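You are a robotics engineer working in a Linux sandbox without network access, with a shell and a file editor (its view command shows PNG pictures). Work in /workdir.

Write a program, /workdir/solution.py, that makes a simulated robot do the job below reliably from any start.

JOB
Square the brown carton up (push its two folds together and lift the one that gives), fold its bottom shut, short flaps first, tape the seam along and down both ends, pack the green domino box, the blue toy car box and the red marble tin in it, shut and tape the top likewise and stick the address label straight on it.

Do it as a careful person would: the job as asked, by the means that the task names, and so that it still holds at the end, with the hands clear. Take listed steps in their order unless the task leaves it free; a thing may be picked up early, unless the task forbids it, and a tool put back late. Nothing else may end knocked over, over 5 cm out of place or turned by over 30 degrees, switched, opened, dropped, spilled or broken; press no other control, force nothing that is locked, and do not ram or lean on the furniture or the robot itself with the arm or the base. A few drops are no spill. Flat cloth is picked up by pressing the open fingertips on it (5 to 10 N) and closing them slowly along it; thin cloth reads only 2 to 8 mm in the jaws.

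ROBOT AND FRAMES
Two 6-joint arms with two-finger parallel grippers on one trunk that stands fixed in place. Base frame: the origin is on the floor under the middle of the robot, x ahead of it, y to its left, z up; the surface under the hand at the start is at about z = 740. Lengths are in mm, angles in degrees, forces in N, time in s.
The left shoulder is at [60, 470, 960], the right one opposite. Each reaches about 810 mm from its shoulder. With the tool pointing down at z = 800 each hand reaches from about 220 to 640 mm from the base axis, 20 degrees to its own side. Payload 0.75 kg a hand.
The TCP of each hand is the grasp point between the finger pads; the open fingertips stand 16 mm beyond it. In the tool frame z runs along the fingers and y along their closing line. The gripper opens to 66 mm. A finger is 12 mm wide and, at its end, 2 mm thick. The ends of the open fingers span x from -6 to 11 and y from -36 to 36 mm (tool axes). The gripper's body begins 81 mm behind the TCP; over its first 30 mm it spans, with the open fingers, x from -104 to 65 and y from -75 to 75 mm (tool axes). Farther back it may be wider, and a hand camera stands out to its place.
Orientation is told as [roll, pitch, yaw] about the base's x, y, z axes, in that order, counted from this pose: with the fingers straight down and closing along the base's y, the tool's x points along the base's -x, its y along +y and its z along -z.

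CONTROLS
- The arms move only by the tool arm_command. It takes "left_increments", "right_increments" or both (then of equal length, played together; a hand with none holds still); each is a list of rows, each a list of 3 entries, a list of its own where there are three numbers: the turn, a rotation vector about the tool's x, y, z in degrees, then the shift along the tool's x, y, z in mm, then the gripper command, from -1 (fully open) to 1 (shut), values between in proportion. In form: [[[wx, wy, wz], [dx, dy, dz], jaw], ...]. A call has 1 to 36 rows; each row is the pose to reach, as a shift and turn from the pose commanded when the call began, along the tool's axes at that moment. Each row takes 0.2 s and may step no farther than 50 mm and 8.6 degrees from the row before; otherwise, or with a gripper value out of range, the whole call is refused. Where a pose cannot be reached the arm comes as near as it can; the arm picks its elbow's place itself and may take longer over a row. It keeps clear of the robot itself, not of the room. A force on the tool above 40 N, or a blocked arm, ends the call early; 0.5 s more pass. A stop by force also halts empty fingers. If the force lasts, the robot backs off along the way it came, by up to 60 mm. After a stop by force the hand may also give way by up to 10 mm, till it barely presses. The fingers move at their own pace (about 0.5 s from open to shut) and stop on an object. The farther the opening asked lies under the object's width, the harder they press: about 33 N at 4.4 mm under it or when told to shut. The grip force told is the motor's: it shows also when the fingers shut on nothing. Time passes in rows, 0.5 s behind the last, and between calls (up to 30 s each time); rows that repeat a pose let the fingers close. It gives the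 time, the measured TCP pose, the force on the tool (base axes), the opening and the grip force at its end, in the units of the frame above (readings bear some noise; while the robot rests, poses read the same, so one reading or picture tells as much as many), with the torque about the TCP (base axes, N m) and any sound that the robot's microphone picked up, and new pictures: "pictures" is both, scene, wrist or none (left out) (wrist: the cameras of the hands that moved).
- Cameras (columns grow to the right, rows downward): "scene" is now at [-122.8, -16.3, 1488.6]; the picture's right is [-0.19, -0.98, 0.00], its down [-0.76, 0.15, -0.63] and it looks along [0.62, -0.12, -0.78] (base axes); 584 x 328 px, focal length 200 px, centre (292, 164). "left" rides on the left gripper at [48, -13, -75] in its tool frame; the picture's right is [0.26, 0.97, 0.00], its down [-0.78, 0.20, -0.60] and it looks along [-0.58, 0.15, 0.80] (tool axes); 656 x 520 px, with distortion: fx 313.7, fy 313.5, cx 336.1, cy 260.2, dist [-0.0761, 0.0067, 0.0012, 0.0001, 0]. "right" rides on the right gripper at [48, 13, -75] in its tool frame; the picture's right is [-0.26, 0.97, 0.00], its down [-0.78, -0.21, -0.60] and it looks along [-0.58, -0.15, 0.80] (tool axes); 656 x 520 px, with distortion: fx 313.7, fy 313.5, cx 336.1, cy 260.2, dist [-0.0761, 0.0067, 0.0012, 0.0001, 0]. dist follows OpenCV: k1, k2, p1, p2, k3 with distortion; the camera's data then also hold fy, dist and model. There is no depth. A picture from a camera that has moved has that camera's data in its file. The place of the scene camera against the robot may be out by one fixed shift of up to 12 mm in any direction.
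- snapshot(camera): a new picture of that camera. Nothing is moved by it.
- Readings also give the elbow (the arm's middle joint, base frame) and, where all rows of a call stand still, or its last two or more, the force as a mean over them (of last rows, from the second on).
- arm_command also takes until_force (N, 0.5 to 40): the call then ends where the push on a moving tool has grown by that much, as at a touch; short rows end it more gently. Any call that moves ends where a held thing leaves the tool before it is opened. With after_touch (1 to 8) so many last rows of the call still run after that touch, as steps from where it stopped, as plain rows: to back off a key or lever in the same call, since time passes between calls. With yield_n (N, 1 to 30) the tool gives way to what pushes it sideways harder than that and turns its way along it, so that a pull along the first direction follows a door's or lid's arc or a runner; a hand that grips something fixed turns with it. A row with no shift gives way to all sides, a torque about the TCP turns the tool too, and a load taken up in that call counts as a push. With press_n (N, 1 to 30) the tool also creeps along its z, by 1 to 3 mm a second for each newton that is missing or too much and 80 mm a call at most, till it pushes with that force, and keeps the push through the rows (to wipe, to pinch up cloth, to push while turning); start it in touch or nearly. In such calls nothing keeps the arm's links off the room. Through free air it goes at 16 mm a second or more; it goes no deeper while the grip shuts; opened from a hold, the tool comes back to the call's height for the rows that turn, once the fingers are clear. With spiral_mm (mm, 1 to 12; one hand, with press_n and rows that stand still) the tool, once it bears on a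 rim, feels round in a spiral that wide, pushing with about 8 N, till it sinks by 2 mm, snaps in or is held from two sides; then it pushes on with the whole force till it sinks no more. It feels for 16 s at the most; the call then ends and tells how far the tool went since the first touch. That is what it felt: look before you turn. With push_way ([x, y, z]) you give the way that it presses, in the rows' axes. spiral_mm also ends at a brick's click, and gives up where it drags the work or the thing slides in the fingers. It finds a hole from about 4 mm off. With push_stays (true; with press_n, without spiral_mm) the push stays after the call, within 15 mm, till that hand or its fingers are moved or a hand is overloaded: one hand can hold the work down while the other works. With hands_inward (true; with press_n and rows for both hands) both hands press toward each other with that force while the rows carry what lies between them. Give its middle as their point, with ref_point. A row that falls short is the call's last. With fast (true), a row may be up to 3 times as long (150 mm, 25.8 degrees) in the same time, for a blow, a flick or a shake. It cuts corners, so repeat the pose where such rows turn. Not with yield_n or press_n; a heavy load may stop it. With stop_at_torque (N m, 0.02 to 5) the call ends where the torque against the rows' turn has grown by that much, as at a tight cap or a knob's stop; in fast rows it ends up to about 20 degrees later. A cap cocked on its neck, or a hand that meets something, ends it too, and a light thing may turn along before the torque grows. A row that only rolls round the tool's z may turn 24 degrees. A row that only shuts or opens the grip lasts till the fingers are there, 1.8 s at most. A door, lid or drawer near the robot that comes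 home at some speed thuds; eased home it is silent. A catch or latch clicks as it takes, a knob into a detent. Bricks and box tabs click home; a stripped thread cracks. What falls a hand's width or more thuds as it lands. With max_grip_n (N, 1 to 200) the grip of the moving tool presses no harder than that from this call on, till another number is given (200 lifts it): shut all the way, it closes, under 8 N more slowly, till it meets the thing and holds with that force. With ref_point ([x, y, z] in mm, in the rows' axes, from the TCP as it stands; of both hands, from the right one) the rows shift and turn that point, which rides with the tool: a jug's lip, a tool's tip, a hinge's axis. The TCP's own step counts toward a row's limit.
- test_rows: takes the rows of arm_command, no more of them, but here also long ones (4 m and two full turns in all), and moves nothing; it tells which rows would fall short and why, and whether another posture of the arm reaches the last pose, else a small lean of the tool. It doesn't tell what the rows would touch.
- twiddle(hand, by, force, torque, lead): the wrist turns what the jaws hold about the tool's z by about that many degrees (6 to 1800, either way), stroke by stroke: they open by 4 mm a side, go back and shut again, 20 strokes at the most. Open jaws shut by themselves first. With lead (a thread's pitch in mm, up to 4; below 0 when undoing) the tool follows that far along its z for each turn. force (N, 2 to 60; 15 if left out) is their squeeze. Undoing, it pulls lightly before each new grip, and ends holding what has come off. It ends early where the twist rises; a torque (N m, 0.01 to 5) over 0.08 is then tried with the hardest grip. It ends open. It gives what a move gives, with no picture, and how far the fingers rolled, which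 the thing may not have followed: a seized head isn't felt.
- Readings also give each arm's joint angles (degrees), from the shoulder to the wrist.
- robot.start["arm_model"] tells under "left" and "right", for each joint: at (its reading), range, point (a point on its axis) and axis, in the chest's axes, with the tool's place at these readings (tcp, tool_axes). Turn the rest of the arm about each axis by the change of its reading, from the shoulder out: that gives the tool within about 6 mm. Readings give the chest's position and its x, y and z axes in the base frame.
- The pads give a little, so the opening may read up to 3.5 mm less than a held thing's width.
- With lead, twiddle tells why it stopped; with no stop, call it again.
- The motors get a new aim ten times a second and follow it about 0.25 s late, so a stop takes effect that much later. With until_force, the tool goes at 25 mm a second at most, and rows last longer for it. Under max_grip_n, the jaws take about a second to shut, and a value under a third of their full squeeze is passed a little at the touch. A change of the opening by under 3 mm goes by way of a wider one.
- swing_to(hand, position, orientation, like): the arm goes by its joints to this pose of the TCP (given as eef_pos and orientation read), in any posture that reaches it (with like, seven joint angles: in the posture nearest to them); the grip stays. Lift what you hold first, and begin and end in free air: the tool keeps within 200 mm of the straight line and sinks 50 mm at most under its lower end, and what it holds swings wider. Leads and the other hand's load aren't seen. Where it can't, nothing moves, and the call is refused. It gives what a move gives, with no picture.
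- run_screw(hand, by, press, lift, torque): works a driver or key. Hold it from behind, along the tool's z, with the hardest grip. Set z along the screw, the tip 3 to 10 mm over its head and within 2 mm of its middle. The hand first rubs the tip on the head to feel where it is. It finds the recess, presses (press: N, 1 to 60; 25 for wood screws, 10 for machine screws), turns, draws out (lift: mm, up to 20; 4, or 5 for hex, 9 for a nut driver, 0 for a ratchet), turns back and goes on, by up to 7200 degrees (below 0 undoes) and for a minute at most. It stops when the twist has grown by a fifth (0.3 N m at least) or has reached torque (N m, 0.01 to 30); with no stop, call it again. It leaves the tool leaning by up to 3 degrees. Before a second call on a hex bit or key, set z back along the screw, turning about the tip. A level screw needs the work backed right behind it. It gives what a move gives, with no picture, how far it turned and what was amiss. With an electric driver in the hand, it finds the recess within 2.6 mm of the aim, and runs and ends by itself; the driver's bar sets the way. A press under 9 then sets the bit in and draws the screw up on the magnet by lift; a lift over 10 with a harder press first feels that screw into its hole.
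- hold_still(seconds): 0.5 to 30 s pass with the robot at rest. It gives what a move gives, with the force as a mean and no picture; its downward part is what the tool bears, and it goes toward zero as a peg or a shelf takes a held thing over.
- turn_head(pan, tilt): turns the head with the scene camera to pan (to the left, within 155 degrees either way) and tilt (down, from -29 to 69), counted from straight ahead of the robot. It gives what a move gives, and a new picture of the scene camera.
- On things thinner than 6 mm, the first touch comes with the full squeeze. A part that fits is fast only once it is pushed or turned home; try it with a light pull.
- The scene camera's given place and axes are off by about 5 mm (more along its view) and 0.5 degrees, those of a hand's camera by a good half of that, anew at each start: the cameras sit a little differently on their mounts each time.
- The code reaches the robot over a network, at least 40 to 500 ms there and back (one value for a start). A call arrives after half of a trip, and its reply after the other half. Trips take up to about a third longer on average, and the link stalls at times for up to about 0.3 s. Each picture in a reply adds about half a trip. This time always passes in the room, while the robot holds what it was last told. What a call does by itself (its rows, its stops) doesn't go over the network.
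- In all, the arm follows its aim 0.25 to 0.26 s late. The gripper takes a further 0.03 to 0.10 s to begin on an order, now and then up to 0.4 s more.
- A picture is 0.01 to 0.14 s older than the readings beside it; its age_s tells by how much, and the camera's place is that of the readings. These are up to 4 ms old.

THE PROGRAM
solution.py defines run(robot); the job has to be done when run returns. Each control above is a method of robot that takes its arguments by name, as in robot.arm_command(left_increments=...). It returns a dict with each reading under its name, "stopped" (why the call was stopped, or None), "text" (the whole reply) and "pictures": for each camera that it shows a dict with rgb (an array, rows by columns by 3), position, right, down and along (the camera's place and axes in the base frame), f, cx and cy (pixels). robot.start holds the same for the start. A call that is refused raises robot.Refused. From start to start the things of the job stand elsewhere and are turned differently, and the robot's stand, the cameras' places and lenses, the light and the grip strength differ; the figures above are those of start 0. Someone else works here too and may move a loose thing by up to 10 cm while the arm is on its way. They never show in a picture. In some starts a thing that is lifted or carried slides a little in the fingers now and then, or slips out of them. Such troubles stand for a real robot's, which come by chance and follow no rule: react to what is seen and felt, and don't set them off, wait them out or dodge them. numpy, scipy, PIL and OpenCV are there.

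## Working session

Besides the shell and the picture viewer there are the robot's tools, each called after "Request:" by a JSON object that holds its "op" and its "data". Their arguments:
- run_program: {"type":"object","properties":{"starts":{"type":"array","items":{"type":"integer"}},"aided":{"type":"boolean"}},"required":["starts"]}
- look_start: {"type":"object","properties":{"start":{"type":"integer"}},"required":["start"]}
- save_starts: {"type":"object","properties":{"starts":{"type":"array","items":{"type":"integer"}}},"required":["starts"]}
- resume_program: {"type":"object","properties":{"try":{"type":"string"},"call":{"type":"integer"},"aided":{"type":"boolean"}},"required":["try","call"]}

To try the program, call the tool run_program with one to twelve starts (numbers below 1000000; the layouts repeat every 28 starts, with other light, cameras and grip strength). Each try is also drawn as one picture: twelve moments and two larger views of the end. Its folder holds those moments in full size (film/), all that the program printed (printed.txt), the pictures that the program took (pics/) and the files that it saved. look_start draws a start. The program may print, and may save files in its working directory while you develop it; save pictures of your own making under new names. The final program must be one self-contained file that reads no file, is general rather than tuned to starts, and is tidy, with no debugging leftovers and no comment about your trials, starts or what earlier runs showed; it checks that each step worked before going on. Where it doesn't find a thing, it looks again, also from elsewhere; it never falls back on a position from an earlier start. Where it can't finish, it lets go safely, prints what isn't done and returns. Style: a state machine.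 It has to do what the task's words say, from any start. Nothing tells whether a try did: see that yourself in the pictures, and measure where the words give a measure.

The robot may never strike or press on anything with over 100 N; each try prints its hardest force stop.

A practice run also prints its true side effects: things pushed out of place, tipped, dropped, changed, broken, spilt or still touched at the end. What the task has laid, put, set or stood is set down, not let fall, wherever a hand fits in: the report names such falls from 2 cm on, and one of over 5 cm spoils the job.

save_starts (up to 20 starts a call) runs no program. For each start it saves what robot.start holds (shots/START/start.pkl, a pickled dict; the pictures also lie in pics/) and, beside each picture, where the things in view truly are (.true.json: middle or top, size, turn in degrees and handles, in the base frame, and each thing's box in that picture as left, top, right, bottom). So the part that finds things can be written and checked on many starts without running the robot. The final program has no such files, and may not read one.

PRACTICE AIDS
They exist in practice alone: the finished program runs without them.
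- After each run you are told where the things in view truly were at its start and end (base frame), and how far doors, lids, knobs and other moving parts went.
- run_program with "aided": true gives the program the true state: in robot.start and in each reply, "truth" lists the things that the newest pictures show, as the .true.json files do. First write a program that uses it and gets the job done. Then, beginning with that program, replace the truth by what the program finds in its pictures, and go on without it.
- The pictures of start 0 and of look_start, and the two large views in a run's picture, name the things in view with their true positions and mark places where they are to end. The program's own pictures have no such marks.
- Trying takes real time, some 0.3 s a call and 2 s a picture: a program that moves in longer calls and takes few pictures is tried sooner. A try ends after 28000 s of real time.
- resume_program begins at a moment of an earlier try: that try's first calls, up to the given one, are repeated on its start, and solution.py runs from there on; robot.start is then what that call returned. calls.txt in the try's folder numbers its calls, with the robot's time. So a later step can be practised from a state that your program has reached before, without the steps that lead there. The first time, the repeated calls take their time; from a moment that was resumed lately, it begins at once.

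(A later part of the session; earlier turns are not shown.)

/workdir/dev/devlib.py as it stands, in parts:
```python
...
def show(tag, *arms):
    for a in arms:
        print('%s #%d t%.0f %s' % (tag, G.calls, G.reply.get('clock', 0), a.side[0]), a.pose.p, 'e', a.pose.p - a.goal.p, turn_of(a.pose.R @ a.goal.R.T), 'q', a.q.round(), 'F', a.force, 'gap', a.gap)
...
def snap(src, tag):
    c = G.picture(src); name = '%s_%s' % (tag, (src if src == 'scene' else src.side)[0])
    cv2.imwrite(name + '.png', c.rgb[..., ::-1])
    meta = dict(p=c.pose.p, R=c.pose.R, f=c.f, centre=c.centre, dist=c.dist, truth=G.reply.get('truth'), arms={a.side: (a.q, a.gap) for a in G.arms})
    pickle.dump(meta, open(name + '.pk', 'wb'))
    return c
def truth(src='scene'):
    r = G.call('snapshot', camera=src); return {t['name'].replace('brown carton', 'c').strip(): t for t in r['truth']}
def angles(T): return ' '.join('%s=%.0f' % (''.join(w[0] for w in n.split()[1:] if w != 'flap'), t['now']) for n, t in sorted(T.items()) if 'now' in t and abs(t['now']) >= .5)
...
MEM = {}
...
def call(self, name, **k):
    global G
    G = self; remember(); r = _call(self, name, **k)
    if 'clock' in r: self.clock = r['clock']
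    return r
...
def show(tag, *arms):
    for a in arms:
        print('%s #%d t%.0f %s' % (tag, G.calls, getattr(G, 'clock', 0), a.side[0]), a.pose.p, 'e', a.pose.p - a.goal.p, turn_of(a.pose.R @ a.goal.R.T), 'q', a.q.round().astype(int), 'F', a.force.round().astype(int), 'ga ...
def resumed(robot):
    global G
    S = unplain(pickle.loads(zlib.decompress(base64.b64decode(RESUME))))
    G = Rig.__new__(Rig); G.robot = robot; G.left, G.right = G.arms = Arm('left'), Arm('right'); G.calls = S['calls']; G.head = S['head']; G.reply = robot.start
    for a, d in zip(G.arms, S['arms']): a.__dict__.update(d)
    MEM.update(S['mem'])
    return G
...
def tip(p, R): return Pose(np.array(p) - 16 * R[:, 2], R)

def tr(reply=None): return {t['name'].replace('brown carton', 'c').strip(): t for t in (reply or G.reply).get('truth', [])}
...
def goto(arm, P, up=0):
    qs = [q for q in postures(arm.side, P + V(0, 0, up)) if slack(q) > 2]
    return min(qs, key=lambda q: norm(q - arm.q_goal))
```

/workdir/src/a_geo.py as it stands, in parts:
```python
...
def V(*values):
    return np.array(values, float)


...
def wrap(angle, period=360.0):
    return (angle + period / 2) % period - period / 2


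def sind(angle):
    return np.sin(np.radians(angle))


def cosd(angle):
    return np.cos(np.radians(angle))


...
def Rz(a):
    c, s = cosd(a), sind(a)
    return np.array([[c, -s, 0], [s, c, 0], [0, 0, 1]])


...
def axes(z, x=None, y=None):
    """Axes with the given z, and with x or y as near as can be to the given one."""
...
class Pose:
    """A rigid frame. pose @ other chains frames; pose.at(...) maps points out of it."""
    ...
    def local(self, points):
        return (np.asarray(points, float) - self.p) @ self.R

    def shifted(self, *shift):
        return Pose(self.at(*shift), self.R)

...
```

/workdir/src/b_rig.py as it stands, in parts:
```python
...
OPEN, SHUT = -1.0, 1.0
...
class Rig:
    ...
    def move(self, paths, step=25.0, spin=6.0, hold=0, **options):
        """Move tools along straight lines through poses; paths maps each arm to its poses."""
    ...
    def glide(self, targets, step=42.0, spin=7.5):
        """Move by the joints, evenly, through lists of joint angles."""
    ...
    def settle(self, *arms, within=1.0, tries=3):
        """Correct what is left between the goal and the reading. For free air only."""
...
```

```bash
cd /workdir; for f in dev/e7.py dev/e8.py dev/e9.py dev/e10.py tools/mk tools/last tools/mont.py tools/t3.py tools/ba.py tools/b2.py; do echo "## $f"; cat $f; done; ls runs/024_start7 runs/024_start7/film; cat shots/7/pics/*scene*.true.json | head -c 3500
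```

```text
## dev/e7.py
def main(robot):
    g = resumed(robot); L, R = g.arms
    T = truth()
    def trial(al, zl, ar, zr, face='x', F=30):
        T = tr(); C = Pose(V(*T['c']['centre'][:2], 740), Rz(T['c']['yaw'])); u = C.R[:, 0]
        def lean(a, s):
            z = C.R @ V(s * sind(a), 0, -cosd(a))
            return axes(z, x=-s * u) if face == 'x' else axes(z, y=-u)
        tl = lambda uu, z: tip(C.at(uu, 0, z), lean(al, 1)); trr = lambda uu, z: tip(C.at(uu, 0, z), lean(ar, -1))
        h = 6 if face == 'x' else 2
        g.move({L: tl(-140, 25), R: trr(310, 25)}); g.move({L: tl(-135, zl), R: trr(305, zr)}, step=6); g.settle(L, R)
        g.move({L: tl(-120 - h, zl), R: trr(290 + h, zr)}, step=4)
        ok = g.run({L: [L.q_goal] * 8, R: [R.q_goal] * 8}, push={L: F * u, R: -F * u})
        out = '%s: ' % [al, zl, ar, zr, face, F] + ' tips %s %s F %.0f %.0f th %s' % (C.local(L.pose.at(0, 0, 16)), C.local(R.pose.at(0, 0, 16)), L.force @ u, R.force @ u, tr()['c left wall']['now'])
        if ok:
            g.move({R: R.goal + V(0, 0, 20) - 1 * u}, step=4)
            out += ' lifted th %s z %s' % (tr()['c left wall']['now'], tr()['c']['centre'][2])
        print(out)
        if ok: g.move({R: R.goal - V(0, 0, 20) + 1 * u}, step=6)
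        g.run({L: [L.q_goal] * 3, R: [R.q_goal] * 3}, push={L: 0 * u, R: 0 * u})
        g.move({L: [L.goal + -12 * u, L.goal + V(0, 0, 40) - 14 * u], R: [R.goal + 12 * u, R.goal + V(0, 0, 40) + 14 * u]})
        if not ok: g.swing(L, L.q_goal); g.swing(R, R.q_goal)
    for t in [(23, -1, 23, 2, 'y', 30), (23, -1, 23, 2, 'y', 20), (23, -1, 23, 2, 'y', 12), (19, -1, 19, 2, 'y', 28), (27, -1, 27, 2, 'y', 28), (27, -1, 19, 2, 'y', 28), (19, -1, 27, 2, 'y', 28), (15, -1, 15, 2, 'y', 28), (31, -1, 31, 2, 'y', 28), (23, -1, 23, 6, 'y', 28),
              (14, 0, 14, 2, 'x', 20), (14, 0, 14, 2, 'x', 12), (10, 0, 10, 2, 'x', 28), (18, 0, 18, 2, 'x', 28), (18, 0, 10, 2, 'x', 28), (10, 0, 18, 2, 'x', 28)]:
        trial(*t)
## dev/e8.py
def main(robot):
    g = resumed(robot); L, R = g.arms
    T = truth(); C = Pose(V(*T['c']['centre'][:2], 740), Rz(T['c']['yaw'])); u = C.R[:, 0]
    def lean(a, s): return axes(C.R @ V(s * sind(a), 0, -cosd(a)), x=-s * u)
    def rep(tag):
        T = tr(); print(tag, '#%d' % g.calls, 'tips %s %s F %s %s' % (C.local(L.pose.at(0, 0, 16)), C.local(R.pose.at(0, 0, 16)), (L.force @ C.R).round(), (R.force @ C.R).round()), T['c']['centre'], T['c']['yaw'], angles(T))
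    for th, F in ((18, 22), (25, 16), (32, 12), (40, 9), (50, 7), (60, 5), (70, 4), (80, 3)):
        al = np.clip(14 + (th - 25) * .8, 14, 44)
        g.move({L: tip(C.at(-120 - 6 * cosd(al), 0, 9 * sind(al) - 1.5), lean(al, 1)), R: tip(C.at(120 + 170 * cosd(th) + 3.5 * sind(th) + 6, 0, 170 * sind(th) - 5), lean(14, -1))}, step=6, spin=2, push={L: F * u, R: -F * u})
        rep('th %d' % th)
    snap('scene', 'a')
    for k in range(6):
        g.move({R: R.goal + 12 * u}, step=4, push={R: 0 * u}); rep('back')
    g.move({R: R.goal + 30 * u + V(0, 0, 30)}); rep('off'); g.call('hold_still', seconds=10); rep('wait')
    snap('scene', 'b')
## dev/e9.py
def main(robot):
    g = resumed(robot); L, R = g.arms
    T = truth(); C = Pose(V(*T['c']['centre'][:2], 740), Rz(-91)); u = C.R[:, 0]
    def rep(tag):
        T = tr(); print(tag, '#%d' % g.calls, 'tip %s %.0f' % (C.local(R.pose.at(0, 0, 16)), C.local(L.pose.at(0, 0, 16))[0]), C.local(T['c']['centre']), T['c']['yaw'], T['c right wall']['now'])
    def vb(th, depth, back=0):
        el = np.interp(th, (20, 78, 90, 135), (28, 45, 45, 56))
        Rt = axes(C.R @ V(-cosd(el), 0, -sind(el)), x=-C.R[:, 1])
        r = (170 * sind(th) + 3.5 - depth - 66 * cosd(el) + 3.5 * cosd(th)) / sind(th) if th >= 78 else np.interp(th, (20, 78), (152, 122))
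        low = V(120 + r * cosd(th) + 3.5 * sind(th) + back, 0, 3.5 + r * sind(th) - 3.5 * cosd(th) - np.interp(th, (20, 36), (6, 0)))
        return tip(C.at(low + 33 * V(-sind(el), 0, cosd(el))), Rt)
    g.grip({R: OPEN})
    g.move({R: vb(20, -5, 50) + V(0, 0, 60), L: L.goal + 3 * u}); g.move({R: vb(20, -5, 50)}); g.move({R: [vb(20, -5, 5), vb(21, 0)]}, step=5); rep('in'); snap(R, 'a')
    LR = axes(C.R @ V(sind(46), 0, -cosd(46)), x=-C.R[:, 1]); C0 = C
    print([postures('left', tip(C.at(-50, 0, 4), LR @ Rz(k)))[0] for k in (0, 180)], L.q)
    L0 = L.goal; Lt = L0.at(0, 0, 16)
    for th, s, k in ((30, 50, 0), (45, 100, 0), (60, 100, 1), (75, 100, 1), (88, 100, 1)):
        C = C0 + s * u
        g.move({R: vb(th, 4), L: tip(C.at(-120, 0, 4), LR) if k else L0 + s * u}, step=6, spin=5); rep('th %d' % th)
    g.settle(R); rep('settled'); g.move({R: vb(90, 11)}, step=3); rep('press'); snap('scene', 'a')
    g.move({L: L.goal - 35 * u + V(0, 0, 5)}, step=8); rep('left back'); g.move({L: L.goal - 20 * u + V(0, 0, 100)}); g.glide({L: V(30, 0, 90, 0, 90, 30)}); rep('left away')
    if tr()['c right wall']['now'] < 80: return
    th0 = 90
    for top in (105, 115, 125, 135):
        g.move({R: [vb(th, np.interp(th, (90, 115), (11, 6))) for th in np.linspace(th0, top, 12)]}, step=8); rep('top %d' % top)
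        if abs(tr()['c right wall']['now'] - top) > 12: break
        g.move({R: vb(top, -3)}, step=3, push={R: V(0, 0, 0)}); rep('  eased')
        for th in range(top - 10, 84, -10):
            g.move({R: vb(th, -3)}, step=8); rep('  back %d' % th); th0 = th
            if tr()['c right wall']['now'] > th + 6: break
        if tr()["c right wall"]["now"] < th0 + 6: g.move({R: vb(th0, 10)}, step=3); continue
        g.move({R: R.goal + V(0, 0, 15)}); th0 = tr()['c right wall']['now']; C = Pose(V(*tr()['c']['centre'][:2], 740), C.R); g.move({R: vb(th0, -10)}); g.move({R: vb(th0, 10)}, step=3)
    snap('scene', 'b')
## dev/e10.py
def main(robot):
    g = resumed(robot); L, R = g.arms
    truth(); C = cpose(); u = C.R[:, 0]
    g.move({R: R.goal + 12 * u + V(0, 0, 14)}, step=3); rep('off'); g.move({R: R.goal + 50 * u + V(0, 0, 30)}); g.call('hold_still', seconds=8); rep('rest')
    truth(); C = cpose(); u = C.R[:, 0]
    B = Pose(C.at(0, -18, 88), C.R)
    def hand(s, B, out, tilt):   # s=-1 left
        return tip(B.at(s * (123.75 + out + 6 * sind(tilt)), 0, 0), axes(B.R @ V(-s * cosd(tilt), 0, -sind(tilt)), x=B.R @ V(0, 0, -1)))
    both = lambda B, out, tilt: {L: hand(-1, B, out, tilt), R: hand(1, B, out, tilt)}
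    g.grip({L: jaw_for(40), R: jaw_for(40)})
    P = both(B, 30, 30)
    print([postures(a.side, P[a]) for a in g.arms], [postures(a.side, p) for a, p in both(Pose(B.p + V(0, 0, 66), B.R @ Rx(-90)), 0, 0).items()])
    g.move({R: R.goal + V(0, -30, 50)})
    g.glide({a: [q for q in postures(a.side, P[a] + V(0, 0, 120))][0] for a in g.arms}); g.move(P); g.settle(L, R); show('beside', L, R)
    g.move(both(B, 0, 30), step=5); g.run({L: [L.q_goal] * 3, R: [R.q_goal] * 3}, push={L: 8 * u, R: -8 * u}); rep('squeezed'); show('', L, R)
    g.move(both(B + V(0, 0, 70), 0, 0), step=10, spin=4); rep('up')
    path = [both(Pose(B.p + V(0, 0, 70 + 40 * min(1, a / 30)), B.R @ Rx(-a)), 0, 0) for a in range(10, 91, 10)]
    g.move({a: [p[a] for p in path] for a in g.arms}, spin=5); rep('turned'); show('', L, R); snap('scene', 'a')
    B2 = Pose(B.p + V(0, 0, 64), B.R @ Rx(-90))
    g.move(both(B2, 0, 0), step=6); rep('down'); show('', L, R)
    g.run({L: [L.q_goal] * 2, R: [R.q_goal] * 2}, push={L: 0 * u, R: 0 * u}); g.move(both(B2, 40, 0), step=8); rep('free'); snap('scene', 'b'); snap(L, 'b'); snap(R, 'b')
    print(tr())
## tools/mk
#!/usr/bin/env python3
# mk exp.py [run call]: build a dev solution
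import sys, glob, pickle, zlib, base64, time, py_compile
src = ''.join(open(f).read() for f in sorted(glob.glob('/workdir/src/[a-y]_*.py'))) + open('/workdir/dev/devlib.py').read() + open('/workdir/dev/' + sys.argv[1]).read()
if len(sys.argv) > 2:
    d = glob.glob('/workdir/runs/%s*' % sys.argv[2])[0]
    H = pickle.load(open(d + '/hist.pk', 'rb')); print(d.split('/')[-1])
    src += '\nRESUME = %r\n' % base64.b64encode(zlib.compress(pickle.dumps(H[int(sys.argv[3])])))
src += '\nrun = dev_run\n'
open('/workdir/solution.py', 'w').write(src); py_compile.compile('/workdir/solution.py', doraise=True); print('built', time.strftime('%T'))
## tools/last
#!/bin/bash
d=$(ls -dt /workdir/runs/0* | head -1); ln -sfn $d /workdir/L; date +%T; echo $d; grep -v '^ *$' $d/printed.txt | cut -c1-${1:-220}
## tools/mont.py
#!/usr/bin/env python3
"""mont.py out cols scale file[:rot180][:l,t,r,b] ..."""
import sys
from PIL import Image, ImageDraw
out, cols, sc = sys.argv[1], int(sys.argv[2]), float(sys.argv[3])
ims=[]
for a in sys.argv[4:]:
    f,*o=a.split(':'); im=Image.open(f).convert('RGB')
    for x in o:
        if x=='r': im=im.rotate(180)
        else: im=im.crop(tuple(map(int,x.split(','))))
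    im=im.resize((int(im.width*sc),int(im.height*sc)),Image.LANCZOS)
    ImageDraw.Draw(im).text((3,3),f.split('/')[-1][:-4],fill=(255,255,0))
    ims.append(im)
w=max(i.width for i in ims); h=max(i.height for i in ims)
W=Image.new('RGB',(w*cols,h*((len(ims)+cols-1)//cols)))
for i,im in enumerate(ims): W.paste(im,((i%cols)*w,(i//cols)*h))
W.save('/workdir/view/'+out+'.png')
## tools/t3.py
src=open('/workdir/tools/t.py').read().split('for s in (7,0):')[0]; exec(src)
for s in (0,7):
  B=pickle.load(open(f'/workdir/runs/ba_{s}.pkl','rb')); ci,pi,ob=B['ci'],B['pi'],B['ob']
  items=[]
  for (h,r,c) in B['D']:
    Rc=np.column_stack([c['right'],c['down'],c['along']]); p=V(*r[h+'_eef_pos']); Rt=rpy(*r[h+'_orientation']); q=joints(r,h)
    items.append((h,q,Rt.T@(c['position']-p),Rt.T@Rc,chain(h,q),np.sign(r['cmdq']-q)))
  def cams(x):
    Rs=[];Ps=[]
    for h,q,cp,cR,tau,dr in items:
        y=x.reshape(2,7,6)[int(h=='right')]
        qq=q+y[0]+y[2]*tau+y[3]*np.tanh(tau/.05)+y[4]*dr+y[5]*(q-V(30,15,90,0,80,0))/57
        p,Rt,_,_=fk(h,qq); G=Rot.from_rotvec(y[6,:3],degrees=True).as_matrix()
        Rs.append(G@Rt@Rot.from_rotvec(y[1,:3],degrees=True).as_matrix()@cR); Ps.append(G@(p+Rt@(cp+y[1,3:])-SHOULDER[h])+SHOULDER[h]+y[6,3:])
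    return np.array(Rs),np.array(Ps)
  for name,use in (('off+cam',[]),('sag',[2]),('sag+bl',[2,3]),('sag+gain',[2,5]),('sag+base',[2,6]),('all',[2,3,4,5,6])):
    sig=np.full((2,7,6),1e-4); sig[:,0]=3; sig[:,1]=[.3,.3,.3,2,2,2]
    for u in use: sig[:,u]=1 if u!=6 else [1,1,1,5,5,5]
    sig=sig.ravel(); act=np.where(sig>1e-3)[0]; x=np.zeros(84); X=B['X'].copy(); N=len(items)
    for it,sc in enumerate([30,10,5,2,1,.7,.7,.7,.7,.7]):
        R,P=cams(x)
        if it<2:
          T=np.zeros((N,6,len(act)))
          for n,k in enumerate(act):
            R2,P2=cams(x+.01*(np.arange(84)==k)); T[:,:3,n]=Rot.from_matrix(R2@R.transpose(0,2,1)).as_rotvec()/.01; T[:,3:,n]=(P2-P)/.01
        d=X[pi]-P[ci]; xc=np.einsum('nji,nj->ni',R[ci],d); z=np.maximum(xc[:,2],30)
        e=(xc[:,:2]/z[:,None]-ob)*313; w=1/(1+(e**2).sum(1)/sc**2)*(B['en']<2)
        Jp=np.zeros((len(ci),2,3)); Jp[:,0,0]=Jp[:,1,1]=313/z; Jp[:,:,2]=-313*xc[:,:2]/z[:,None]**2
        JX=np.einsum('nij,nkj->nik',Jp,R[ci]); Jc=np.concatenate([np.cross(JX,d[:,None,:]),-JX],2)@T[ci]
        Jw=Jc*w[:,None,None]; K=len(act)
        U=Jw.reshape(-1,K).T@Jc.reshape(-1,K)+np.diag(1/sig[act]**2); gc=Jw.reshape(-1,K).T@e.ravel()+x[act]/sig[act]**2
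        Vv=np.zeros((len(X),3,3)); W=np.zeros((len(X),K,3)); gx=np.zeros((len(X),3))
        np.add.at(Vv,pi,np.einsum('n,nij,nik->njk',w,JX,JX)); np.add.at(W,pi,Jw.transpose(0,2,1)@JX); np.add.at(gx,pi,np.einsum('n,nij,ni->nj',w,JX,e))
        Vi=np.linalg.inv(Vv+1e-5*np.eye(3)); WV=W@Vi
        dc=-np.linalg.solve(U-np.einsum('pac,pbc->ab',WV,W),gc-np.einsum('pac,pc->a',WV,gx))
        X=X-np.einsum('pab,pb->pa',Vi,gx+np.einsum('pab,a->pb',W,dc)); x[act]+=dc
    en=np.hypot(*e.T); tb=X[(abs(X[:,2]-740)<6)&(B['xn']>4)]
    print(s,name,'median %.3f'%np.median(en[B['en']<2]),'free %.3f'%np.median(B['en'][B['en']<2]),'table',len(tb),np.median(tb[:,2]).round(1))
    if name in('off+cam','sag+gain','sag+base','sag+bl'):
      for y in x.reshape(2,7,6): print('   ',*[y[k] for k in [0,1]+use])
## tools/ba.py
exec(open('/workdir/tools/base.py').read())
from scipy.optimize import least_squares
from scipy.sparse import lil_matrix
run, s = sys.argv[1], int(sys.argv[2])
out = pickle.load(open(f'/workdir/runs/{run}/cal.pkl','rb'))
D=[]
for h,r in out:
    c=r['pictures'][h]; c['rgb']=cv2.imdecode(np.frombuffer(c['rgb'],np.uint8),1)
    if h!='scene': D.append((h,r,c))
mask={}
for h in ('left','right'):
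    S=np.array([c['rgb'].mean(2) for hh,r,c in D if hh==h]); m=np.percentile(S,75,axis=0)<62
    mask[h]=(~cv2.dilate(m.astype(np.uint8),np.ones((13,13),np.uint8)).astype(bool)).astype(np.uint8)
sift=cv2.SIFT_create(contrastThreshold=0.015, enable_precise_upscale=True)
F=[]
for h,r,c in D:
    k,d=sift.detectAndCompute(cv2.cvtColor(c['rgb'],cv2.COLOR_RGB2GRAY),mask[h])
    uv=np.array([x.pt for x in k]); d=np.sqrt(d/d.sum(1,keepdims=True))
    cc=dict(c,right=V(1,0,0),down=V(0,1,0),along=V(0,0,1))
    F.append((uv,d.astype(np.float32),rays(cc,uv)[:,:2]))
print([len(f[0]) for f in F])
bf=cv2.BFMatcher(); par={}
def find(a):
    while par.setdefault(a,a)!=a: par[a]=par[par[a]]; a=par[a]
    return a
def CR(c): return np.column_stack([c['right'],c['down'],c['along']])
for i in range(len(D)):
    for j in range(i):
        m=[a for a,b in bf.knnMatch(F[i][1],F[j][1],k=2) if a.distance<0.75*b.distance]
        if len(m)<15: continue
        a=np.array([x.queryIdx for x in m]); b=np.array([x.trainIdx for x in m])
        E,inl=cv2.findEssentialMat(F[i][2][a],F[j][2][b],np.eye(3),cv2.USAC_MAGSAC,0.999,0.8/313)
        if E is None or inl.sum()<15: continue
        for x,y in zip(a[inl[:,0]>0],b[inl[:,0]>0]): par[find((i,x))]=find((j,y))
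tr={}
for k in list(par): tr.setdefault(find(k),[]).append(k)
tr=[t for t in tr.values() if len(t)>=4 and len({i for i,_ in t})==len(t)]
Rs=np.array([CR(c) for _,_,c in D]); Ps=np.array([c['position'] for _,_,c in D])
def tri(t,Rs,Ps):
    A=np.zeros((3,3)); b=np.zeros(3)
    for i,k in t:
        d=unit(Rs[i]@np.append(F[i][2][k],1)); M=np.eye(3)-np.outer(d,d); A+=M; b+=M@Ps[i]
    return np.linalg.solve(A+1e-6*np.eye(3),b+1e-6*V(500,0,750))
X=np.array([tri(t,Rs,Ps) for t in tr])
ok=(X[:,2]>650)&(X[:,2]<1100)&(X[:,0]>200)&(X[:,0]<1000)&(abs(X[:,1])<800)
tr=[t for t,o in zip(tr,ok) if o]; X=X[ok]
ci=np.array([i for t in tr for i,_ in t]); pi=np.array([n for n,t in enumerate(tr) for _ in t]); ob=np.array([F[i][2][k] for t in tr for i,k in t])
print(len(tr),len(ci),np.bincount(ci))
N=len(D); R=Rs.copy(); P=Ps.copy()
for it,sc in enumerate([30,20,10,10,5,5,3,2,1.5,1,1,1,.7,.7,.7,.7,.7,.7,.7,.7]):
    d=X[pi]-P[ci]; xc=np.einsum('nji,nj->ni',R[ci],d); z=np.maximum(xc[:,2],30)
    e=(xc[:,:2]/z[:,None]-ob)*313; w=1/(1+(e**2).sum(1)/sc**2)
    Jp=np.zeros((len(ci),2,3)); Jp[:,0,0]=Jp[:,1,1]=313/z; Jp[:,:,2]=-313*xc[:,:2]/z[:,None]**2
    JX=np.einsum('nij,nkj->nik',Jp,R[ci]); Jc=np.concatenate([np.cross(JX,d[:,None,:]),-JX],2)
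    U=np.zeros((N,6,6)); Vv=np.zeros((len(X),3,3)); W=np.zeros((N,len(X),6,3)); gc=np.zeros((N,6)); gx=np.zeros((len(X),3))
    np.add.at(U,ci,np.einsum('n,nij,nik->njk',w,Jc,Jc)); np.add.at(Vv,pi,np.einsum('n,nij,nik->njk',w,JX,JX)); W[ci,pi]=np.einsum('n,nij,nik->njk',w,Jc,JX)
    np.add.at(gc,ci,np.einsum('n,nij,ni->nj',w,Jc,e)); np.add.at(gx,pi,np.einsum('n,nij,ni->nj',w,JX,e))
    pr=np.array([1/.1**2]*3+[1/20**2]*3)*.25
    for i in range(N): U[i]+=np.diag(pr); gc[i]+=pr*np.r_[np.radians(rv(R[i]@Rs[i].T)),P[i]-Ps[i]]
    Vi=np.linalg.inv(Vv+1e-5*np.eye(3)); WV=np.einsum('ipab,pbc->ipac',W,Vi)
    S=-WV.transpose(0,2,1,3).reshape(N*6,-1)@W.transpose(0,2,1,3).reshape(N*6,-1).T
    for i in range(N): S[6*i:6*i+6,6*i:6*i+6]+=U[i]
    dc=-np.linalg.solve(S,(gc-np.einsum('ipac,pc->ia',WV,gx)).ravel()).reshape(N,6)
    dx=-np.einsum('pab,pb->pa',Vi,gx+np.einsum('ipab,ia->pb',W,dc))
    R=Rot.from_rotvec(dc[:,:3]).as_matrix()@R; P=P+dc[:,3:]; X=X+dx
en=np.hypot(*e.T); print('median',np.median(en),(en<1).mean())
good=np.bincount(ci,en<1)
pickle.dump(dict(ci=ci,pi=pi,ob=ob,en=en,D=D,R=R,P=P,X=X,good=good,xn=np.bincount(pi,en<1)),open(f'/workdir/runs/ba_{s}.pkl','wb'))
## tools/b2.py
import glob as _g
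for _f in sorted(_g.glob('/workdir/src/[a-y]_*.py')): exec(compile(open(_f).read(),_f,'exec'))
exec(open('/workdir/dev/devlib.py').read())
import json, glob, os, sys, time
from PIL import Image
_b=open('/workdir/tools/base.py').read(); exec(_b[_b.index("COL={"):])
def save(im,name='a'): Image.fromarray(np.clip(im,0,255).astype(np.uint8)).save(f'/workdir/view/{name}.png')
def start(s): return pickle.load(open(f'/workdir/shots/{s}/start.pkl','rb'))
def truth0(s):
    T={}
    for c in ['left','right','scene']:
        for t in json.load(open(f'/workdir/shots/{s}/pics/000_{c}.true.json'))['things']: T[t['name']]=t
    return T
def load(path):
    if not path.startswith('/'): path=glob.glob('/workdir/runs/'+path+'.pk')[0][:-3] if '/' in path else '/workdir/L/'+path
    m=pickle.load(open(path+'.pk','rb'))
    c=Camera(dict(rgb=np.array(Image.open(path+'.png').convert('RGB')),f=m['f'][0],fy=m['f'][1],cx=m['centre'][0],cy=m['centre'][1],dist=m['dist']),Pose(m['p'],m['R'])); c.meta=m; return c
def ortho(cam,frame,xr,yr,S=3,grid=20):
    xs=np.arange(xr[0],xr[1],1/S); ys=np.arange(yr[1],yr[0],-1/S); X,Y=np.meshgrid(xs,ys)
    uv=cam.project(frame.at(np.stack([X,Y,0*X],-1))).astype(np.float32)
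    im=cv2.remap(cam.rgb,uv[...,0],uv[...,1],cv2.INTER_CUBIC)
    if grid:
        o=im.copy()
        for x in range(int(np.ceil(xr[0]/grid))*grid,xr[1],grid): cv2.line(o,(int((x-xr[0])*S),0),(int((x-xr[0])*S),9999),(0,255,255)); cv2.putText(im,str(x),(int((x-xr[0])*S)+2,10),0,.35,(255,255,0))
        for y in range(int(np.ceil(yr[0]/grid))*grid,yr[1],grid): cv2.line(o,(0,int((yr[1]-y)*S)),(9999,int((yr[1]-y)*S)),(0,255,255)); cv2.putText(im,str(y),(0,int((yr[1]-y)*S)-2),0,.35,(255,255,0))
        im=cv2.addWeighted(im,.75,o,.25,0)
    return im
def seg(im,cam,a,b,col=(0,255,255),S=1):
    P=np.linspace(a,b,12); P=P[cam.pose.local(P)[:,2]>20]
    if len(P)>1: cv2.polylines(im,[np.round(((cam.project(P)+.5)*S-.5)*16).astype(np.int32)],False,col,1,cv2.LINE_AA,4)
def gam(im,g=.7): return (255*(im/255.)**g).astype(np.uint8)
runs/024_start7:
a_s.pk
a_s.png
b_l.pk
b_l.png
b_r.pk
b_r.png
b_s.pk
b_s.png
calls.txt
film
film.png
hist.pk
pics
printed.txt
solution.py

runs/024_start7/film:
00_47s.png
01_64s.png
02_79s.png
03_90s.png
04_104s.png
05_121s.png
06_127s.png
07_147s.png
08_161s.png
09_170s.png
10_186s.png
11_193s.png
{"time_s": 0.0, "things": [{"name": "brown carton", "centre": [426.0, -65.0, 742.0], "size": [240.0, 101.0, 4.0], "yaw": -90.0, "tilt": 0, "foot_top_z": [740.0, 743.0]}, {"name": "green domino box", "centre": [370.0, 183.0, 758.0], "size": [140.0, 50.0, 36.0], "yaw": 28.0, "tilt": 0, "foot_top_z": [740.0, 776.0], "box": [237, 121, 266, 163]}, {"name": "brown carton inside", "top": [381.0, -65.0, 828.0], "size": [228.0, 158.0], "yaw": -90.0}, {"name": "blue toy car box", "centre": [471.0, 357.0, 760.0], "size": [110.0, 45.0, 40.0], "yaw": -71.0, "tilt": 0, "foot_top_z": [740.0, 780.0], "box": [189, 104, 224, 127]}, {"name": "red marble tin", "centre": [294.0,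 -446.0, 766.0], "size": [56.0, 56.0, 52.0], "yaw": -81.0, "tilt": 0, "foot_top_z": [740.0, 792.0], "box": [437, 160, 464, 183]}, {"name": "address label", "centre": [579.0, 170.0, 815.0], "size": [92.0, 100.0, 0.0], "yaw": -119.0, "tilt": 0, "foot_top_z": [814.0, 816.0], "box": [244, 80, 273, 98]}, {"name": "brown carton front bottom flap", "centre": [332.0, -65.0, 742.0], "handles": [[297.0, -25.0, 742.0]], "moves": "turns", "axis": [0.0, 1.0, 0.0], "pivot": [375.0, -65.0, 742.0], "now": 0.0, "shut_open": [90.0, 0.0], "box": [288, 148, 362, 172]}, {"name": "brown carton left bottom flap", "centre": [336.0, -29.0, 749.0], "handles": [[301.0, -57.0, 750.0]], "moves": "turns", "axis": [0.0, -1.0, 0.03], "pivot": [379.0, -30.0, 749.0], "now": 0.0, "shut_open": [90.0, 0.0], "box": [288, 144, 340, 168]}, {"name": "brown carton back bottom flap", "centre": [332.0, -234.0, 752.0], "handles": [[297.0, -273.0, 752.0]], "moves": "turns", "axis": [0.0, -1.0, 0.0], "pivot": [375.0, -235.0, 752.0], "now": 0.0, "shut_open": [90.0, 0.0], "box": [341, 147, 417, 174]}, {"name": "brown carton left wall", "centre": [426.0, -30.0, 749.0], "moves": "turns", "axis": [-1.0, 0.0, 0.0], "pivot": [426.0, -115.0, 750.0], "now": 2.0, "shut_open": [90.0, 0.0], "box": [289, 122, 340, 146]}, {"name": "brown carton back wall", "centre": [425.0, -235.0, 752.0], "moves": "turns", "axis": [-1.0, 0.0, 0.0], "pivot": [425.0, -355.0, 750.0], "now": 178.0, "shut_open": [90.0, 0.0], "box": [340, 122, 414, 151]}, {"name": "brown carton front top flap", "centre": [520.0, -65.0, 742.0], "handles": [[555.0, -65.0, 742.0]], "moves": "turns", "axis": [0.0, -1.0, 0.0], "pivot": [477.0, -65.0, 742.0], "now": 0.0, "shut_open": [90.0, 0.0]}, {"name": "brown carton left top flap", "centre": [516.0, -30.0, 749.0], "handles":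 [[551.0, -30.0, 749.0]], "moves": "turns", "axis": [0.0, 1.0, -0.03], "pivot": [473.0, -30.0, 749.0], "now": 0.0, "shut_open": [90.0, 0.0], "box": [292, 104, 339, 123]}, {"name": "brown carton back top flap", "centre": [519.0, -235.0, 752.0], "handles": [[554.0, -235.0, 752.0]], "moves": "turns", "axis": [0.0, 1.0, 0.0], "pivot": [476.0, -235.0, 752.0], "now": 0.0, "shut_open": [90.0, 0.0], "box": [340, 105, 408, 126]}, {"name": "label feeder", "centre": [607.0, 154.0, 777.0], "size": [120.0, 118.0, 75.0], "yaw": -119.0, "tilt": 0, "foot_top_z": [740.0, 815.0], "box": [245, 73, 289, 109]}, {"name": "red tape gun", "centre": [521.0, -446.0, 769.0], "size": [307.0, 125.0, 58.0], "yaw": -10.0, "tilt": 0, "foot_top_z": [740.0, 798.0], "handles": [[426.0, -448.0, 769.0]], "box": [414, 81, 455, 154]}]}
```

Request:
{"op": "look_start", "data": {"start": 7}}

```text
clock: 0.0
left_eef_pos: [331.0, 126.6, 999.4]
left_orientation: [0.5, 0.3, -0.1]
left_ft_force: [-0.3, -0.4, 0.0]
left_torque: [0.03, 0.0, 0.01]
left_finger_gap: 65.9
left_grip_force: 0.1
left_joint angles: [51.8, 16.3, 0.0, 79.9, 0.0, 84.5, 51.6]
left_elbow: [145.6, 359.7, 1230.2]
right_eef_pos: [329.5, -128.2, 988.6]
right_orientation: [-0.5, 0.6, 0.0]
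right_ft_force: [-0.1, 0.4, -0.1]
right_torque: [-0.01, -0.01, -0.01]
right_finger_gap: 65.9
right_grip_force: 0.1
right_joint angles: [51.7, 16.2, 0.0, 82.0, 0.2, 82.5, 51.6]
right_elbow: [148.3, -358.3, 1234.0]
chest position: [0.1, 0.0, 960.0]
chest axes: [[1.0, 0.0, 0.0], [0.0, 1.0, 0.0], [0.0, 0.0, 1.0]]
head pan, tilt: [4.3, 59.2]
pictures: runs/025_start7/pics/000_scene.png, runs/025_start7/pics/000_right.png, runs/025_start7/pics/000_left.png
```

```bash
cd /workdir; tools/mont.py a 2 1 runs/025_start7/pics/000_scene.png runs/024_start7/b_s.png runs/024_start7/b_l.png:r runs/024_start7/b_r.png:r; tail -5 runs/024_start7/printed.txt | head -c 5000
```

```text
 #96 t189 l [414.1 -19.  893.4] e [2.7 2.  1.4] [ 0.1 -0.7  0.3] q [ 39  47  91 121  66 -56] F [-4 12  3] gap 40.2
 #96 t189 r [ 407.7 -300.6  892.9] e [ 1.2 -0.2  0.9] [ 0.1 -0.5  0.1] q [ -5  36 120  86  92 -67] F [-6 -8  6] gap 40.6
free #98 [324.0, -158.0, 876.0] [-91.0, 90] bt=2 bw=90 fb=1 lw=90 rw=90
{'c': {'name': 'brown carton', 'centre': [324.0, -158.0, 876.0], 'size': [240.0, 101.0, 4.0], 'yaw': -91.0, 'tilt': 90, 'foot_top_z': [826.0, 927.0]}, 'green domino box': {'name': 'green domino box', 'centre': [370.0, 183.0, 758.0], 'size': [140.0, 50.0, 36.0], 'yaw': 28.0, 'tilt': 0, 'foot_top_z': [740.0, 776.0]}, 'blue toy car box': {'name': 'blue toy car box', 'centre': [471.0, 357.0, 760.0], 'size': [110.0, 45.0, 40.0], 'yaw': -71.0, 'tilt': 0, 'foot_top_z': [740.0, 780.0]}, 'red marble tin': {'name': 'red marble tin', 'centre': [294.0, -446.0, 766.0], 'size': [56.0, 56.0, 52.0], 'yaw': -81.0, 'tilt': 0, 'foot_top_z': [740.0, 792.0]}, 'address label': {'name': 'address label', 'centre': [579.0, 170.0, 815.0], 'size': [92.0, 100.0, 0.0], 'yaw': -119.0, 'tilt': 0, 'foot_top_z': [814.0, 816.0]}, 'c right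 wall': {'name': 'brown carton right wall', 'centre': [408.0, -282.0, 876.0], 'moves': 'turns', 'axis': [0.0, 0.0, 1.0], 'pivot': [323.0, -278.0, 876.0], 'now': 90.1, 'shut_open': [90.0, 0.0]}, 'c left wall': {'name': 'brown carton left wall', 'centre': [414.0, -38.0, 876.0], 'moves': 'turns', 'axis': [0.0, 0.0, 1.0], 'pivot': [499.0, -42.0, 876.0], 'now': 90.1, 'shut_open': [90.0, 0.0]}, 'c right bottom flap': {'name': 'brown carton right bottom flap', 'centre': [408.0, -282.0, 966.0], 'handles': [[380.0, -281.0, 1001.0]], 'moves': 'turns', 'axis': [-1.0, 0.02, 0.0], 'pivot': [408.0, -282.0, 923.0], 'now': -0.0, 'shut_open': [90.0, 0.0]}, 'c left bottom flap': {'name': 'brown carton left bottom flap', 'centre': [414.0, -38.0, 966.0], 'handles': [[441.0, -39.0, 1001.0]], 'moves': 'turns', 'axis': [1.0, -0.02, 0.0], 'pivot': [414.0, -38.0, 923.0], 'now': 0.0, 'shut_open': [90.0, 0.0]}, 'c left top flap': {'name': 'brown carton left top flap', 'centre': [414.0, -38.0, 787.0], 'handles': [[414.0, -38.0, 752.0]], 'moves': 'turns', 'axis': [-1.0, 0.02, 0.0], 'pivot': [414.0, -38.0, 830.0], 'now': 0.0, 'shut_open': [90.0, 0.0]}, 'c right top flap': {'name': 'brown carton right top flap', 'centre': [408.0, -282.0, 787.0], 'handles': [[408.0, -282.0, 752.0]], 'moves': 'turns', 'axis': [1.0, -0.02, 0.0], 'pivot': [408.0, -282.0, 830.0], 'now': -0.0, 'shut_open': [90.0, 0.0]}, 'c back wall': {'name': 'brown carton back wall', 'centre': [498.0, -162.0, 876.0], 'moves': 'turns', 'axis': [0.0, 0.0, 1.0], 'pivot': [493.0, -282.0, 876.0], 'now': 89.9, 'shut_open': [90.0, 0.0]}, 'c front bottom flap': {'name': 'brown carton front bottom flap', 'centre': [325.0, -158.0, 970.0], 'handles': [[326.0, -119.0, 1005.0]], 'moves': 'turns', 'axis': [0.02, 1.0, 0.0], 'pivot': [324.0, -158.0, 927.0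], 'now': 0.8, 'shut_open': [90.0, 0.0]}, 'c back bottom flap': {'name': 'brown carton back bottom flap', 'centre': [498.0, -162.0, 970.0], 'handles': [[497.0, -201.0, 1005.0]], 'moves': 'turns', 'axis': [-0.02, -1.0, 0.0], 'pivot': [498.0, -162.0, 927.0], 'now': 0.0, 'shut_open': [90.0, 0.0]}, 'red tape gun': {'name': 'red tape gun', 'centre': [521.0, -446.0, 769.0], 'size': [307.0, 125.0, 58.0], 'yaw': -10.0, 'tilt': 0, 'foot_top_z': [740.0, 798.0], 'handles': [[426.0, -448.0, 769.0]]}, 'c front top flap': {'name': 'brown carton front top flap', 'centre': [324.0, -158.0, 783.0], 'handles': [[324.0, -158.0, 748.0]], 'moves': 'turns', 'axis': [-0.02, -1.0, 0.0], 'pivot': [324.0, -158.0, 826.0], 'now': -0.0, 'shut_open': [90.0, 0.0]}}
                                                                                                                                                                                                                                                                                                                                                                                                                                                                                                                                                                                                                                                                                                                                                                                                                                                                                                                                                                                                                                                                                                                                                                                                                                                                                                                                                                                  
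```

View /workdir/view/a.png

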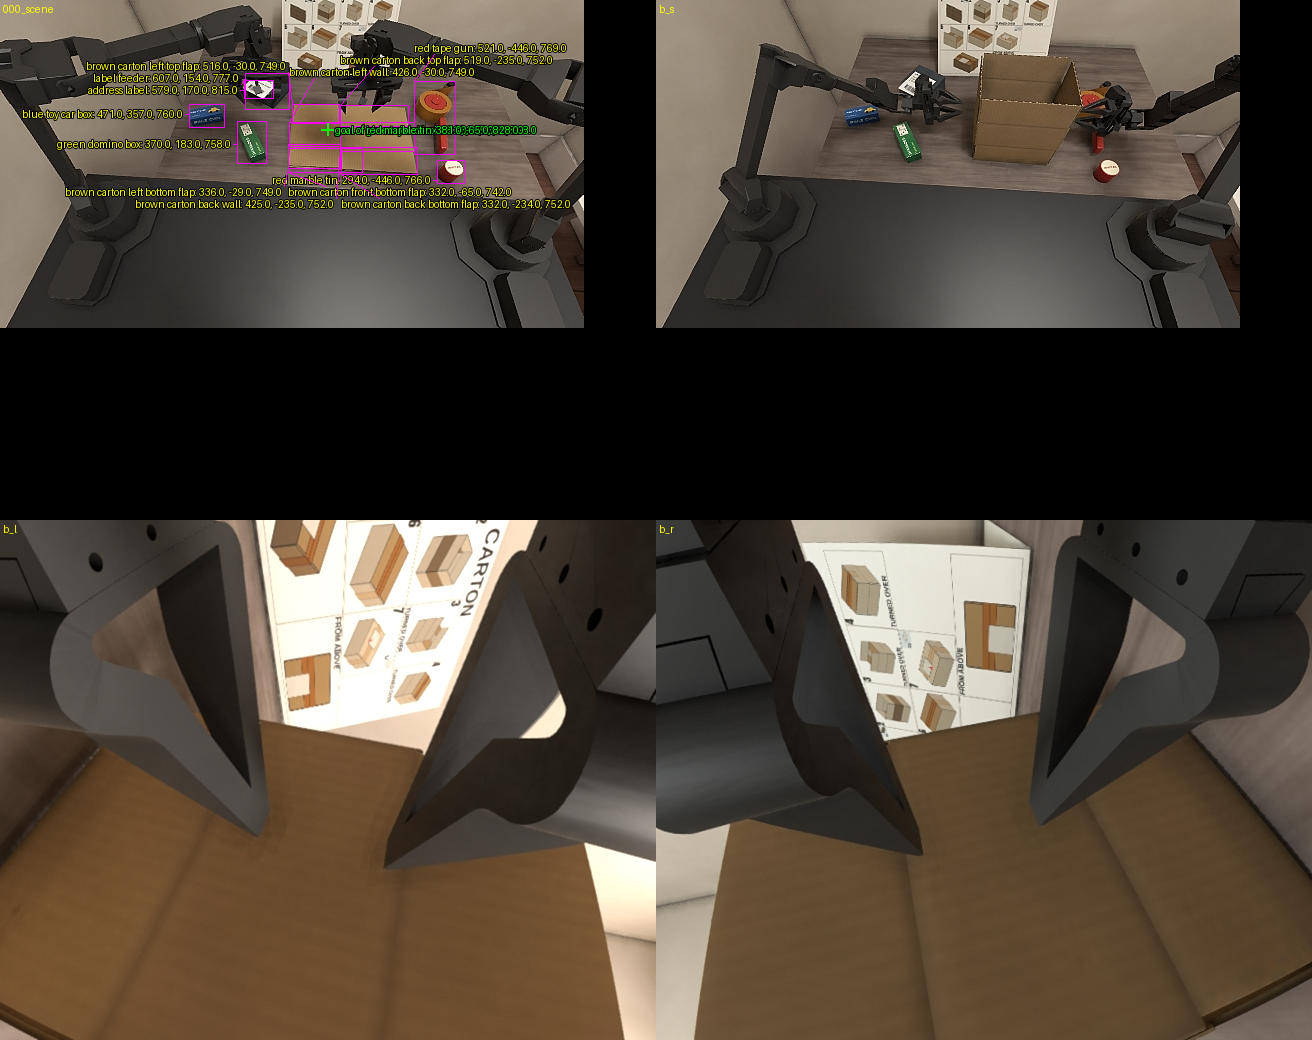

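View /workdir/runs/024_start7/film.png

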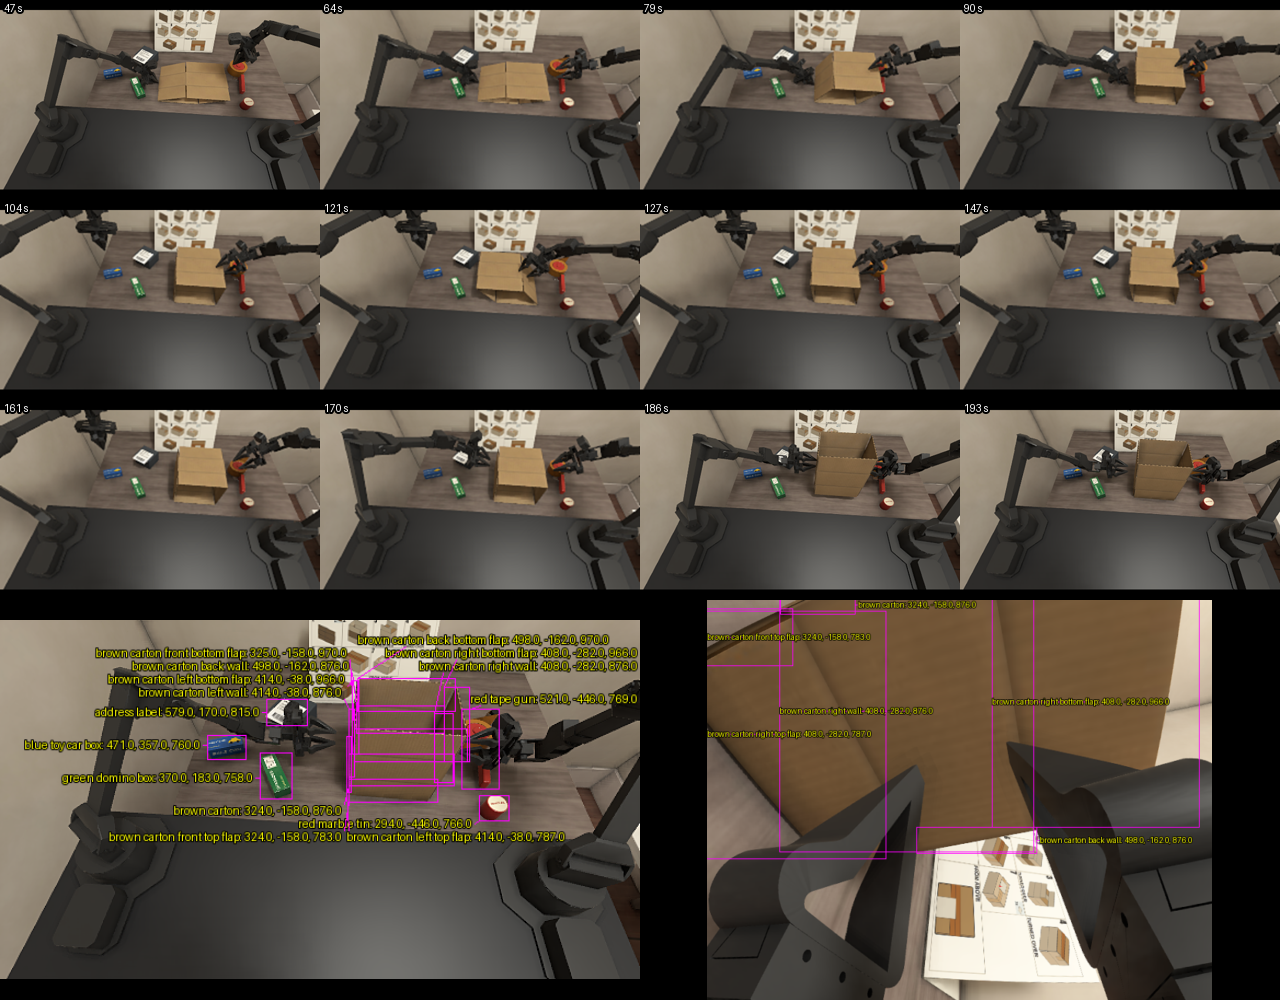

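```bash
cd /workdir; cat >> dev/devlib.py <<'E'
def kpose(T=None):
    """standing carton: origin under its middle, x along its length to the right"""
    T = T or tr(); c = T['c']; yaw = wrap(c['yaw'] + 90, 180) - 90
    K = Pose(V(*c['centre'][:2], 740), Rz(yaw)); other = [t for n, t in T.items() if n in ('c back wall', 'c left wall', 'c right wall')]
    s = np.sign(K.local(other[0]['centre'])[1]) if other else MEM.get('ks', 1); MEM['ks'] = s
    return K.shifted(0, 86.75 * s, 0)
def repk(tag):
    T = tr(); K = kpose(T) if 'c' in T else None
    print(tag, '#%d' % G.calls, *([K.p[:2], T['c']['centre'][2], round(K.yaw), T['c'].get('tilt')] if K else []), angles({n: t for n, t in T.items() if n not in ('c back wall', 'c left wall')}))
E
cat > dev/e11.py <<'E'
def main(robot):
    g = resumed(robot); L, R = g.arms
    truth(); K = kpose(); u = K.R[:, 0]; repk('start')
    def hand(s, phi, r=62, off=0):
        lean = np.interp(phi, (0, 90, 135), (28, 22, 8))
        n = V(s * cosd(phi), 0, sind(phi))
        p = V(s * 122, 0, 183) + r * V(-s * sind(phi), 0, cosd(phi)) + n * (1.75 + off + 6 * abs(cosd(phi + lean)))
        return tip(K.at(p), axes(K.R @ V(-s * sind(lean), 0, -cosd(lean)), x=-s * u))
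    both = lambda *a, **k: {L: hand(-1, *a, **k), R: hand(1, *a, **k)}
    g.move({L: L.goal + V(0, 10, 80), R: R.goal + V(0, -10, 80)}, jaws={L: [SHUT], R: [SHUT]})
    P = both(0, off=25); g.glide({a: goto(a, P[a]) for a in g.arms}); g.settle(L, R); show('beside', L, R)
    def sweep(a, b, off=0):
        path = [both(p, off=off) for p in np.linspace(a, b, int(abs(b - a) / 7.5) + 2)]
        g.move({arm: [p[arm] for p in path] for arm in g.arms})
    g.move(both(0, off=3), step=8); at = 0
    for top in (45, 90, 110, 122, 135):
        sweep(at, top); repk('top %d' % top); show('  ', L, R)
        at = max(0, top - 70); sweep(top, at, 3); repk('  rest'); g.call('hold_still', seconds=5); repk('  5s')
    snap('scene', 'a')
E
tools/mk e11.py 024 98
```

```text
024_start7
built 18:42:21
```

Request:
{"op": "resume_program", "data": {"try": "024_start7", "call": 98, "aided": true}}

```text
start 7: the program ran to its end; ended at 203 s after 7 calls; force stops 0; side effects: carton left bottom is still touched; carton right bottom is still touched; picture: runs/026_start7/film.png
truly, at the start (base frame, mm): brown carton middle [426.0, -65.0, 742.0], turned -90.0 degrees; green domino box middle [370.0, 183.0, 758.0], turned 28.0 degrees; brown carton inside top [381.0, -65.0, 828.0], turned -90.0 degrees; blue toy car box middle [471.0, 357.0, 760.0], turned -71.0 degrees; red marble tin middle [294.0, -446.0, 766.0], turned -81.0 degrees; address label middle [579.0, 170.0, 815.0], turned -119.0 degrees; brown carton front bottom flap middle [332.0, -65.0, 742.0], turned to 0.0 degrees (shut 90.0, open 0.0); brown carton left bottom flap middle [336.0, -29.0, 749.0], turned to 0.0 degrees (shut 90.0, open 0.0); brown carton back bottom flap middle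 [332.0, -234.0, 752.0], turned to 0.0 degrees (shut 90.0, open 0.0); brown carton left wall middle [426.0, -30.0, 749.0], turned to 2.0 degrees (shut 90.0, open 0.0); brown carton back wall middle [425.0, -235.0, 752.0], turned to 178.0 degrees (shut 90.0, open 0.0); brown carton front top flap middle [520.0, -65.0, 742.0], turned to 0.0 degrees (shut 90.0, open 0.0); brown carton left top flap middle [516.0, -30.0, 749.0], turned to 0.0 degrees (shut 90.0, open 0.0); brown carton back top flap middle [519.0, -235.0, 752.0], turned to 0.0 degrees (shut 90.0, open 0.0); label feeder middle [607.0, 154.0, 777.0], turned -119.0 degrees; red tape gun middle [521.0, -446.0, 769.0], turned -10.0 degrees
truly, at the end (base frame, mm): brown carton middle [325.0, -158.0, 876.0], turned -92.0 degrees; green domino box middle [370.0, 183.0, 758.0], turned 28.0 degrees; brown carton inside top [411.0, -161.0, 921.0], turned -92.0 degrees; blue toy car box middle [471.0, 357.0, 760.0], turned -71.0 degrees; red marble tin middle [294.0, -446.0, 766.0], turned -81.0 degrees; address label middle [579.0, 170.0, 815.0], turned -119.0 degrees; brown carton right bottom flap middle [408.0, -282.0, 966.0], turned to 0.2 degrees (shut 90.0, open 0.0); brown carton left bottom flap middle [415.0, -39.0, 966.0], turned to 0.6 degrees (shut 90.0, open 0.0); brown carton right wall middle [408.0, -282.0, 876.0], turned to 90.1 degrees (shut 90.0, open 0.0); brown carton left wall middle [415.0, -39.0, 876.0], turned to 90.1 degrees (shut 90.0, open 0.0); brown carton front bottom flap middle [325.0, -158.0, 970.0], turned to 0.8 degrees (shut 90.0, open 0.0); brown carton back bottom flap middle [498.0, -163.0, 970.0], turned to 0.0 degrees (shut 90.0, open 0.0); brown carton back wall middle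 [498.0, -163.0, 876.0], turned to 89.9 degrees (shut 90.0, open 0.0); brown carton right top flap middle [408.0, -282.0, 787.0], turned to -0.0 degrees (shut 90.0, open 0.0); brown carton left top flap middle [415.0, -39.0, 787.0], turned to 0.0 degrees (shut 90.0, open 0.0); brown carton front top flap middle [324.0, -158.0, 783.0], turned to -0.1 degrees (shut 90.0, open 0.0)
truly, parts that move: brown carton front bottom flap turns from 90 (shut) to 0 (open) degrees: 0 at the start, 0 to 0.8 on the way, 0.8 at the end; brown carton left bottom flap turns from 90 (shut) to 0 (open) degrees: 0 at the start, 0 to 0.6 on the way, 0.6 at the end; brown carton back bottom flap turns from 90 (shut) to 0 (open) degrees: 0 at the start, 0 to 0 on the way, 0 at the end; brown carton left wall turns from 90 (shut) to 0 (open) degrees: 2 at the start, 2 to 93.3 on the way, 90.1 at the end; brown carton back wall turns from 90 (shut) to 0 (open) degrees: 178 at the start, 86.7 to 178 on the way, 89.9 at the end; brown carton front top flap turns from 90 (shut) to 0 (open) degrees: 0 at the start, -0.1 to 0 on the way, -0.1 at the end; brown carton left top flap turns from 90 (shut) to 0 (open) degrees: 0 at the start, 0 to 0 on the way, 0 at the end; brown carton back top flap turns from 90 (shut) to 0 (open) degrees: 0 at the start, 0 to 1.7 on the way, 1.7 at the end
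```

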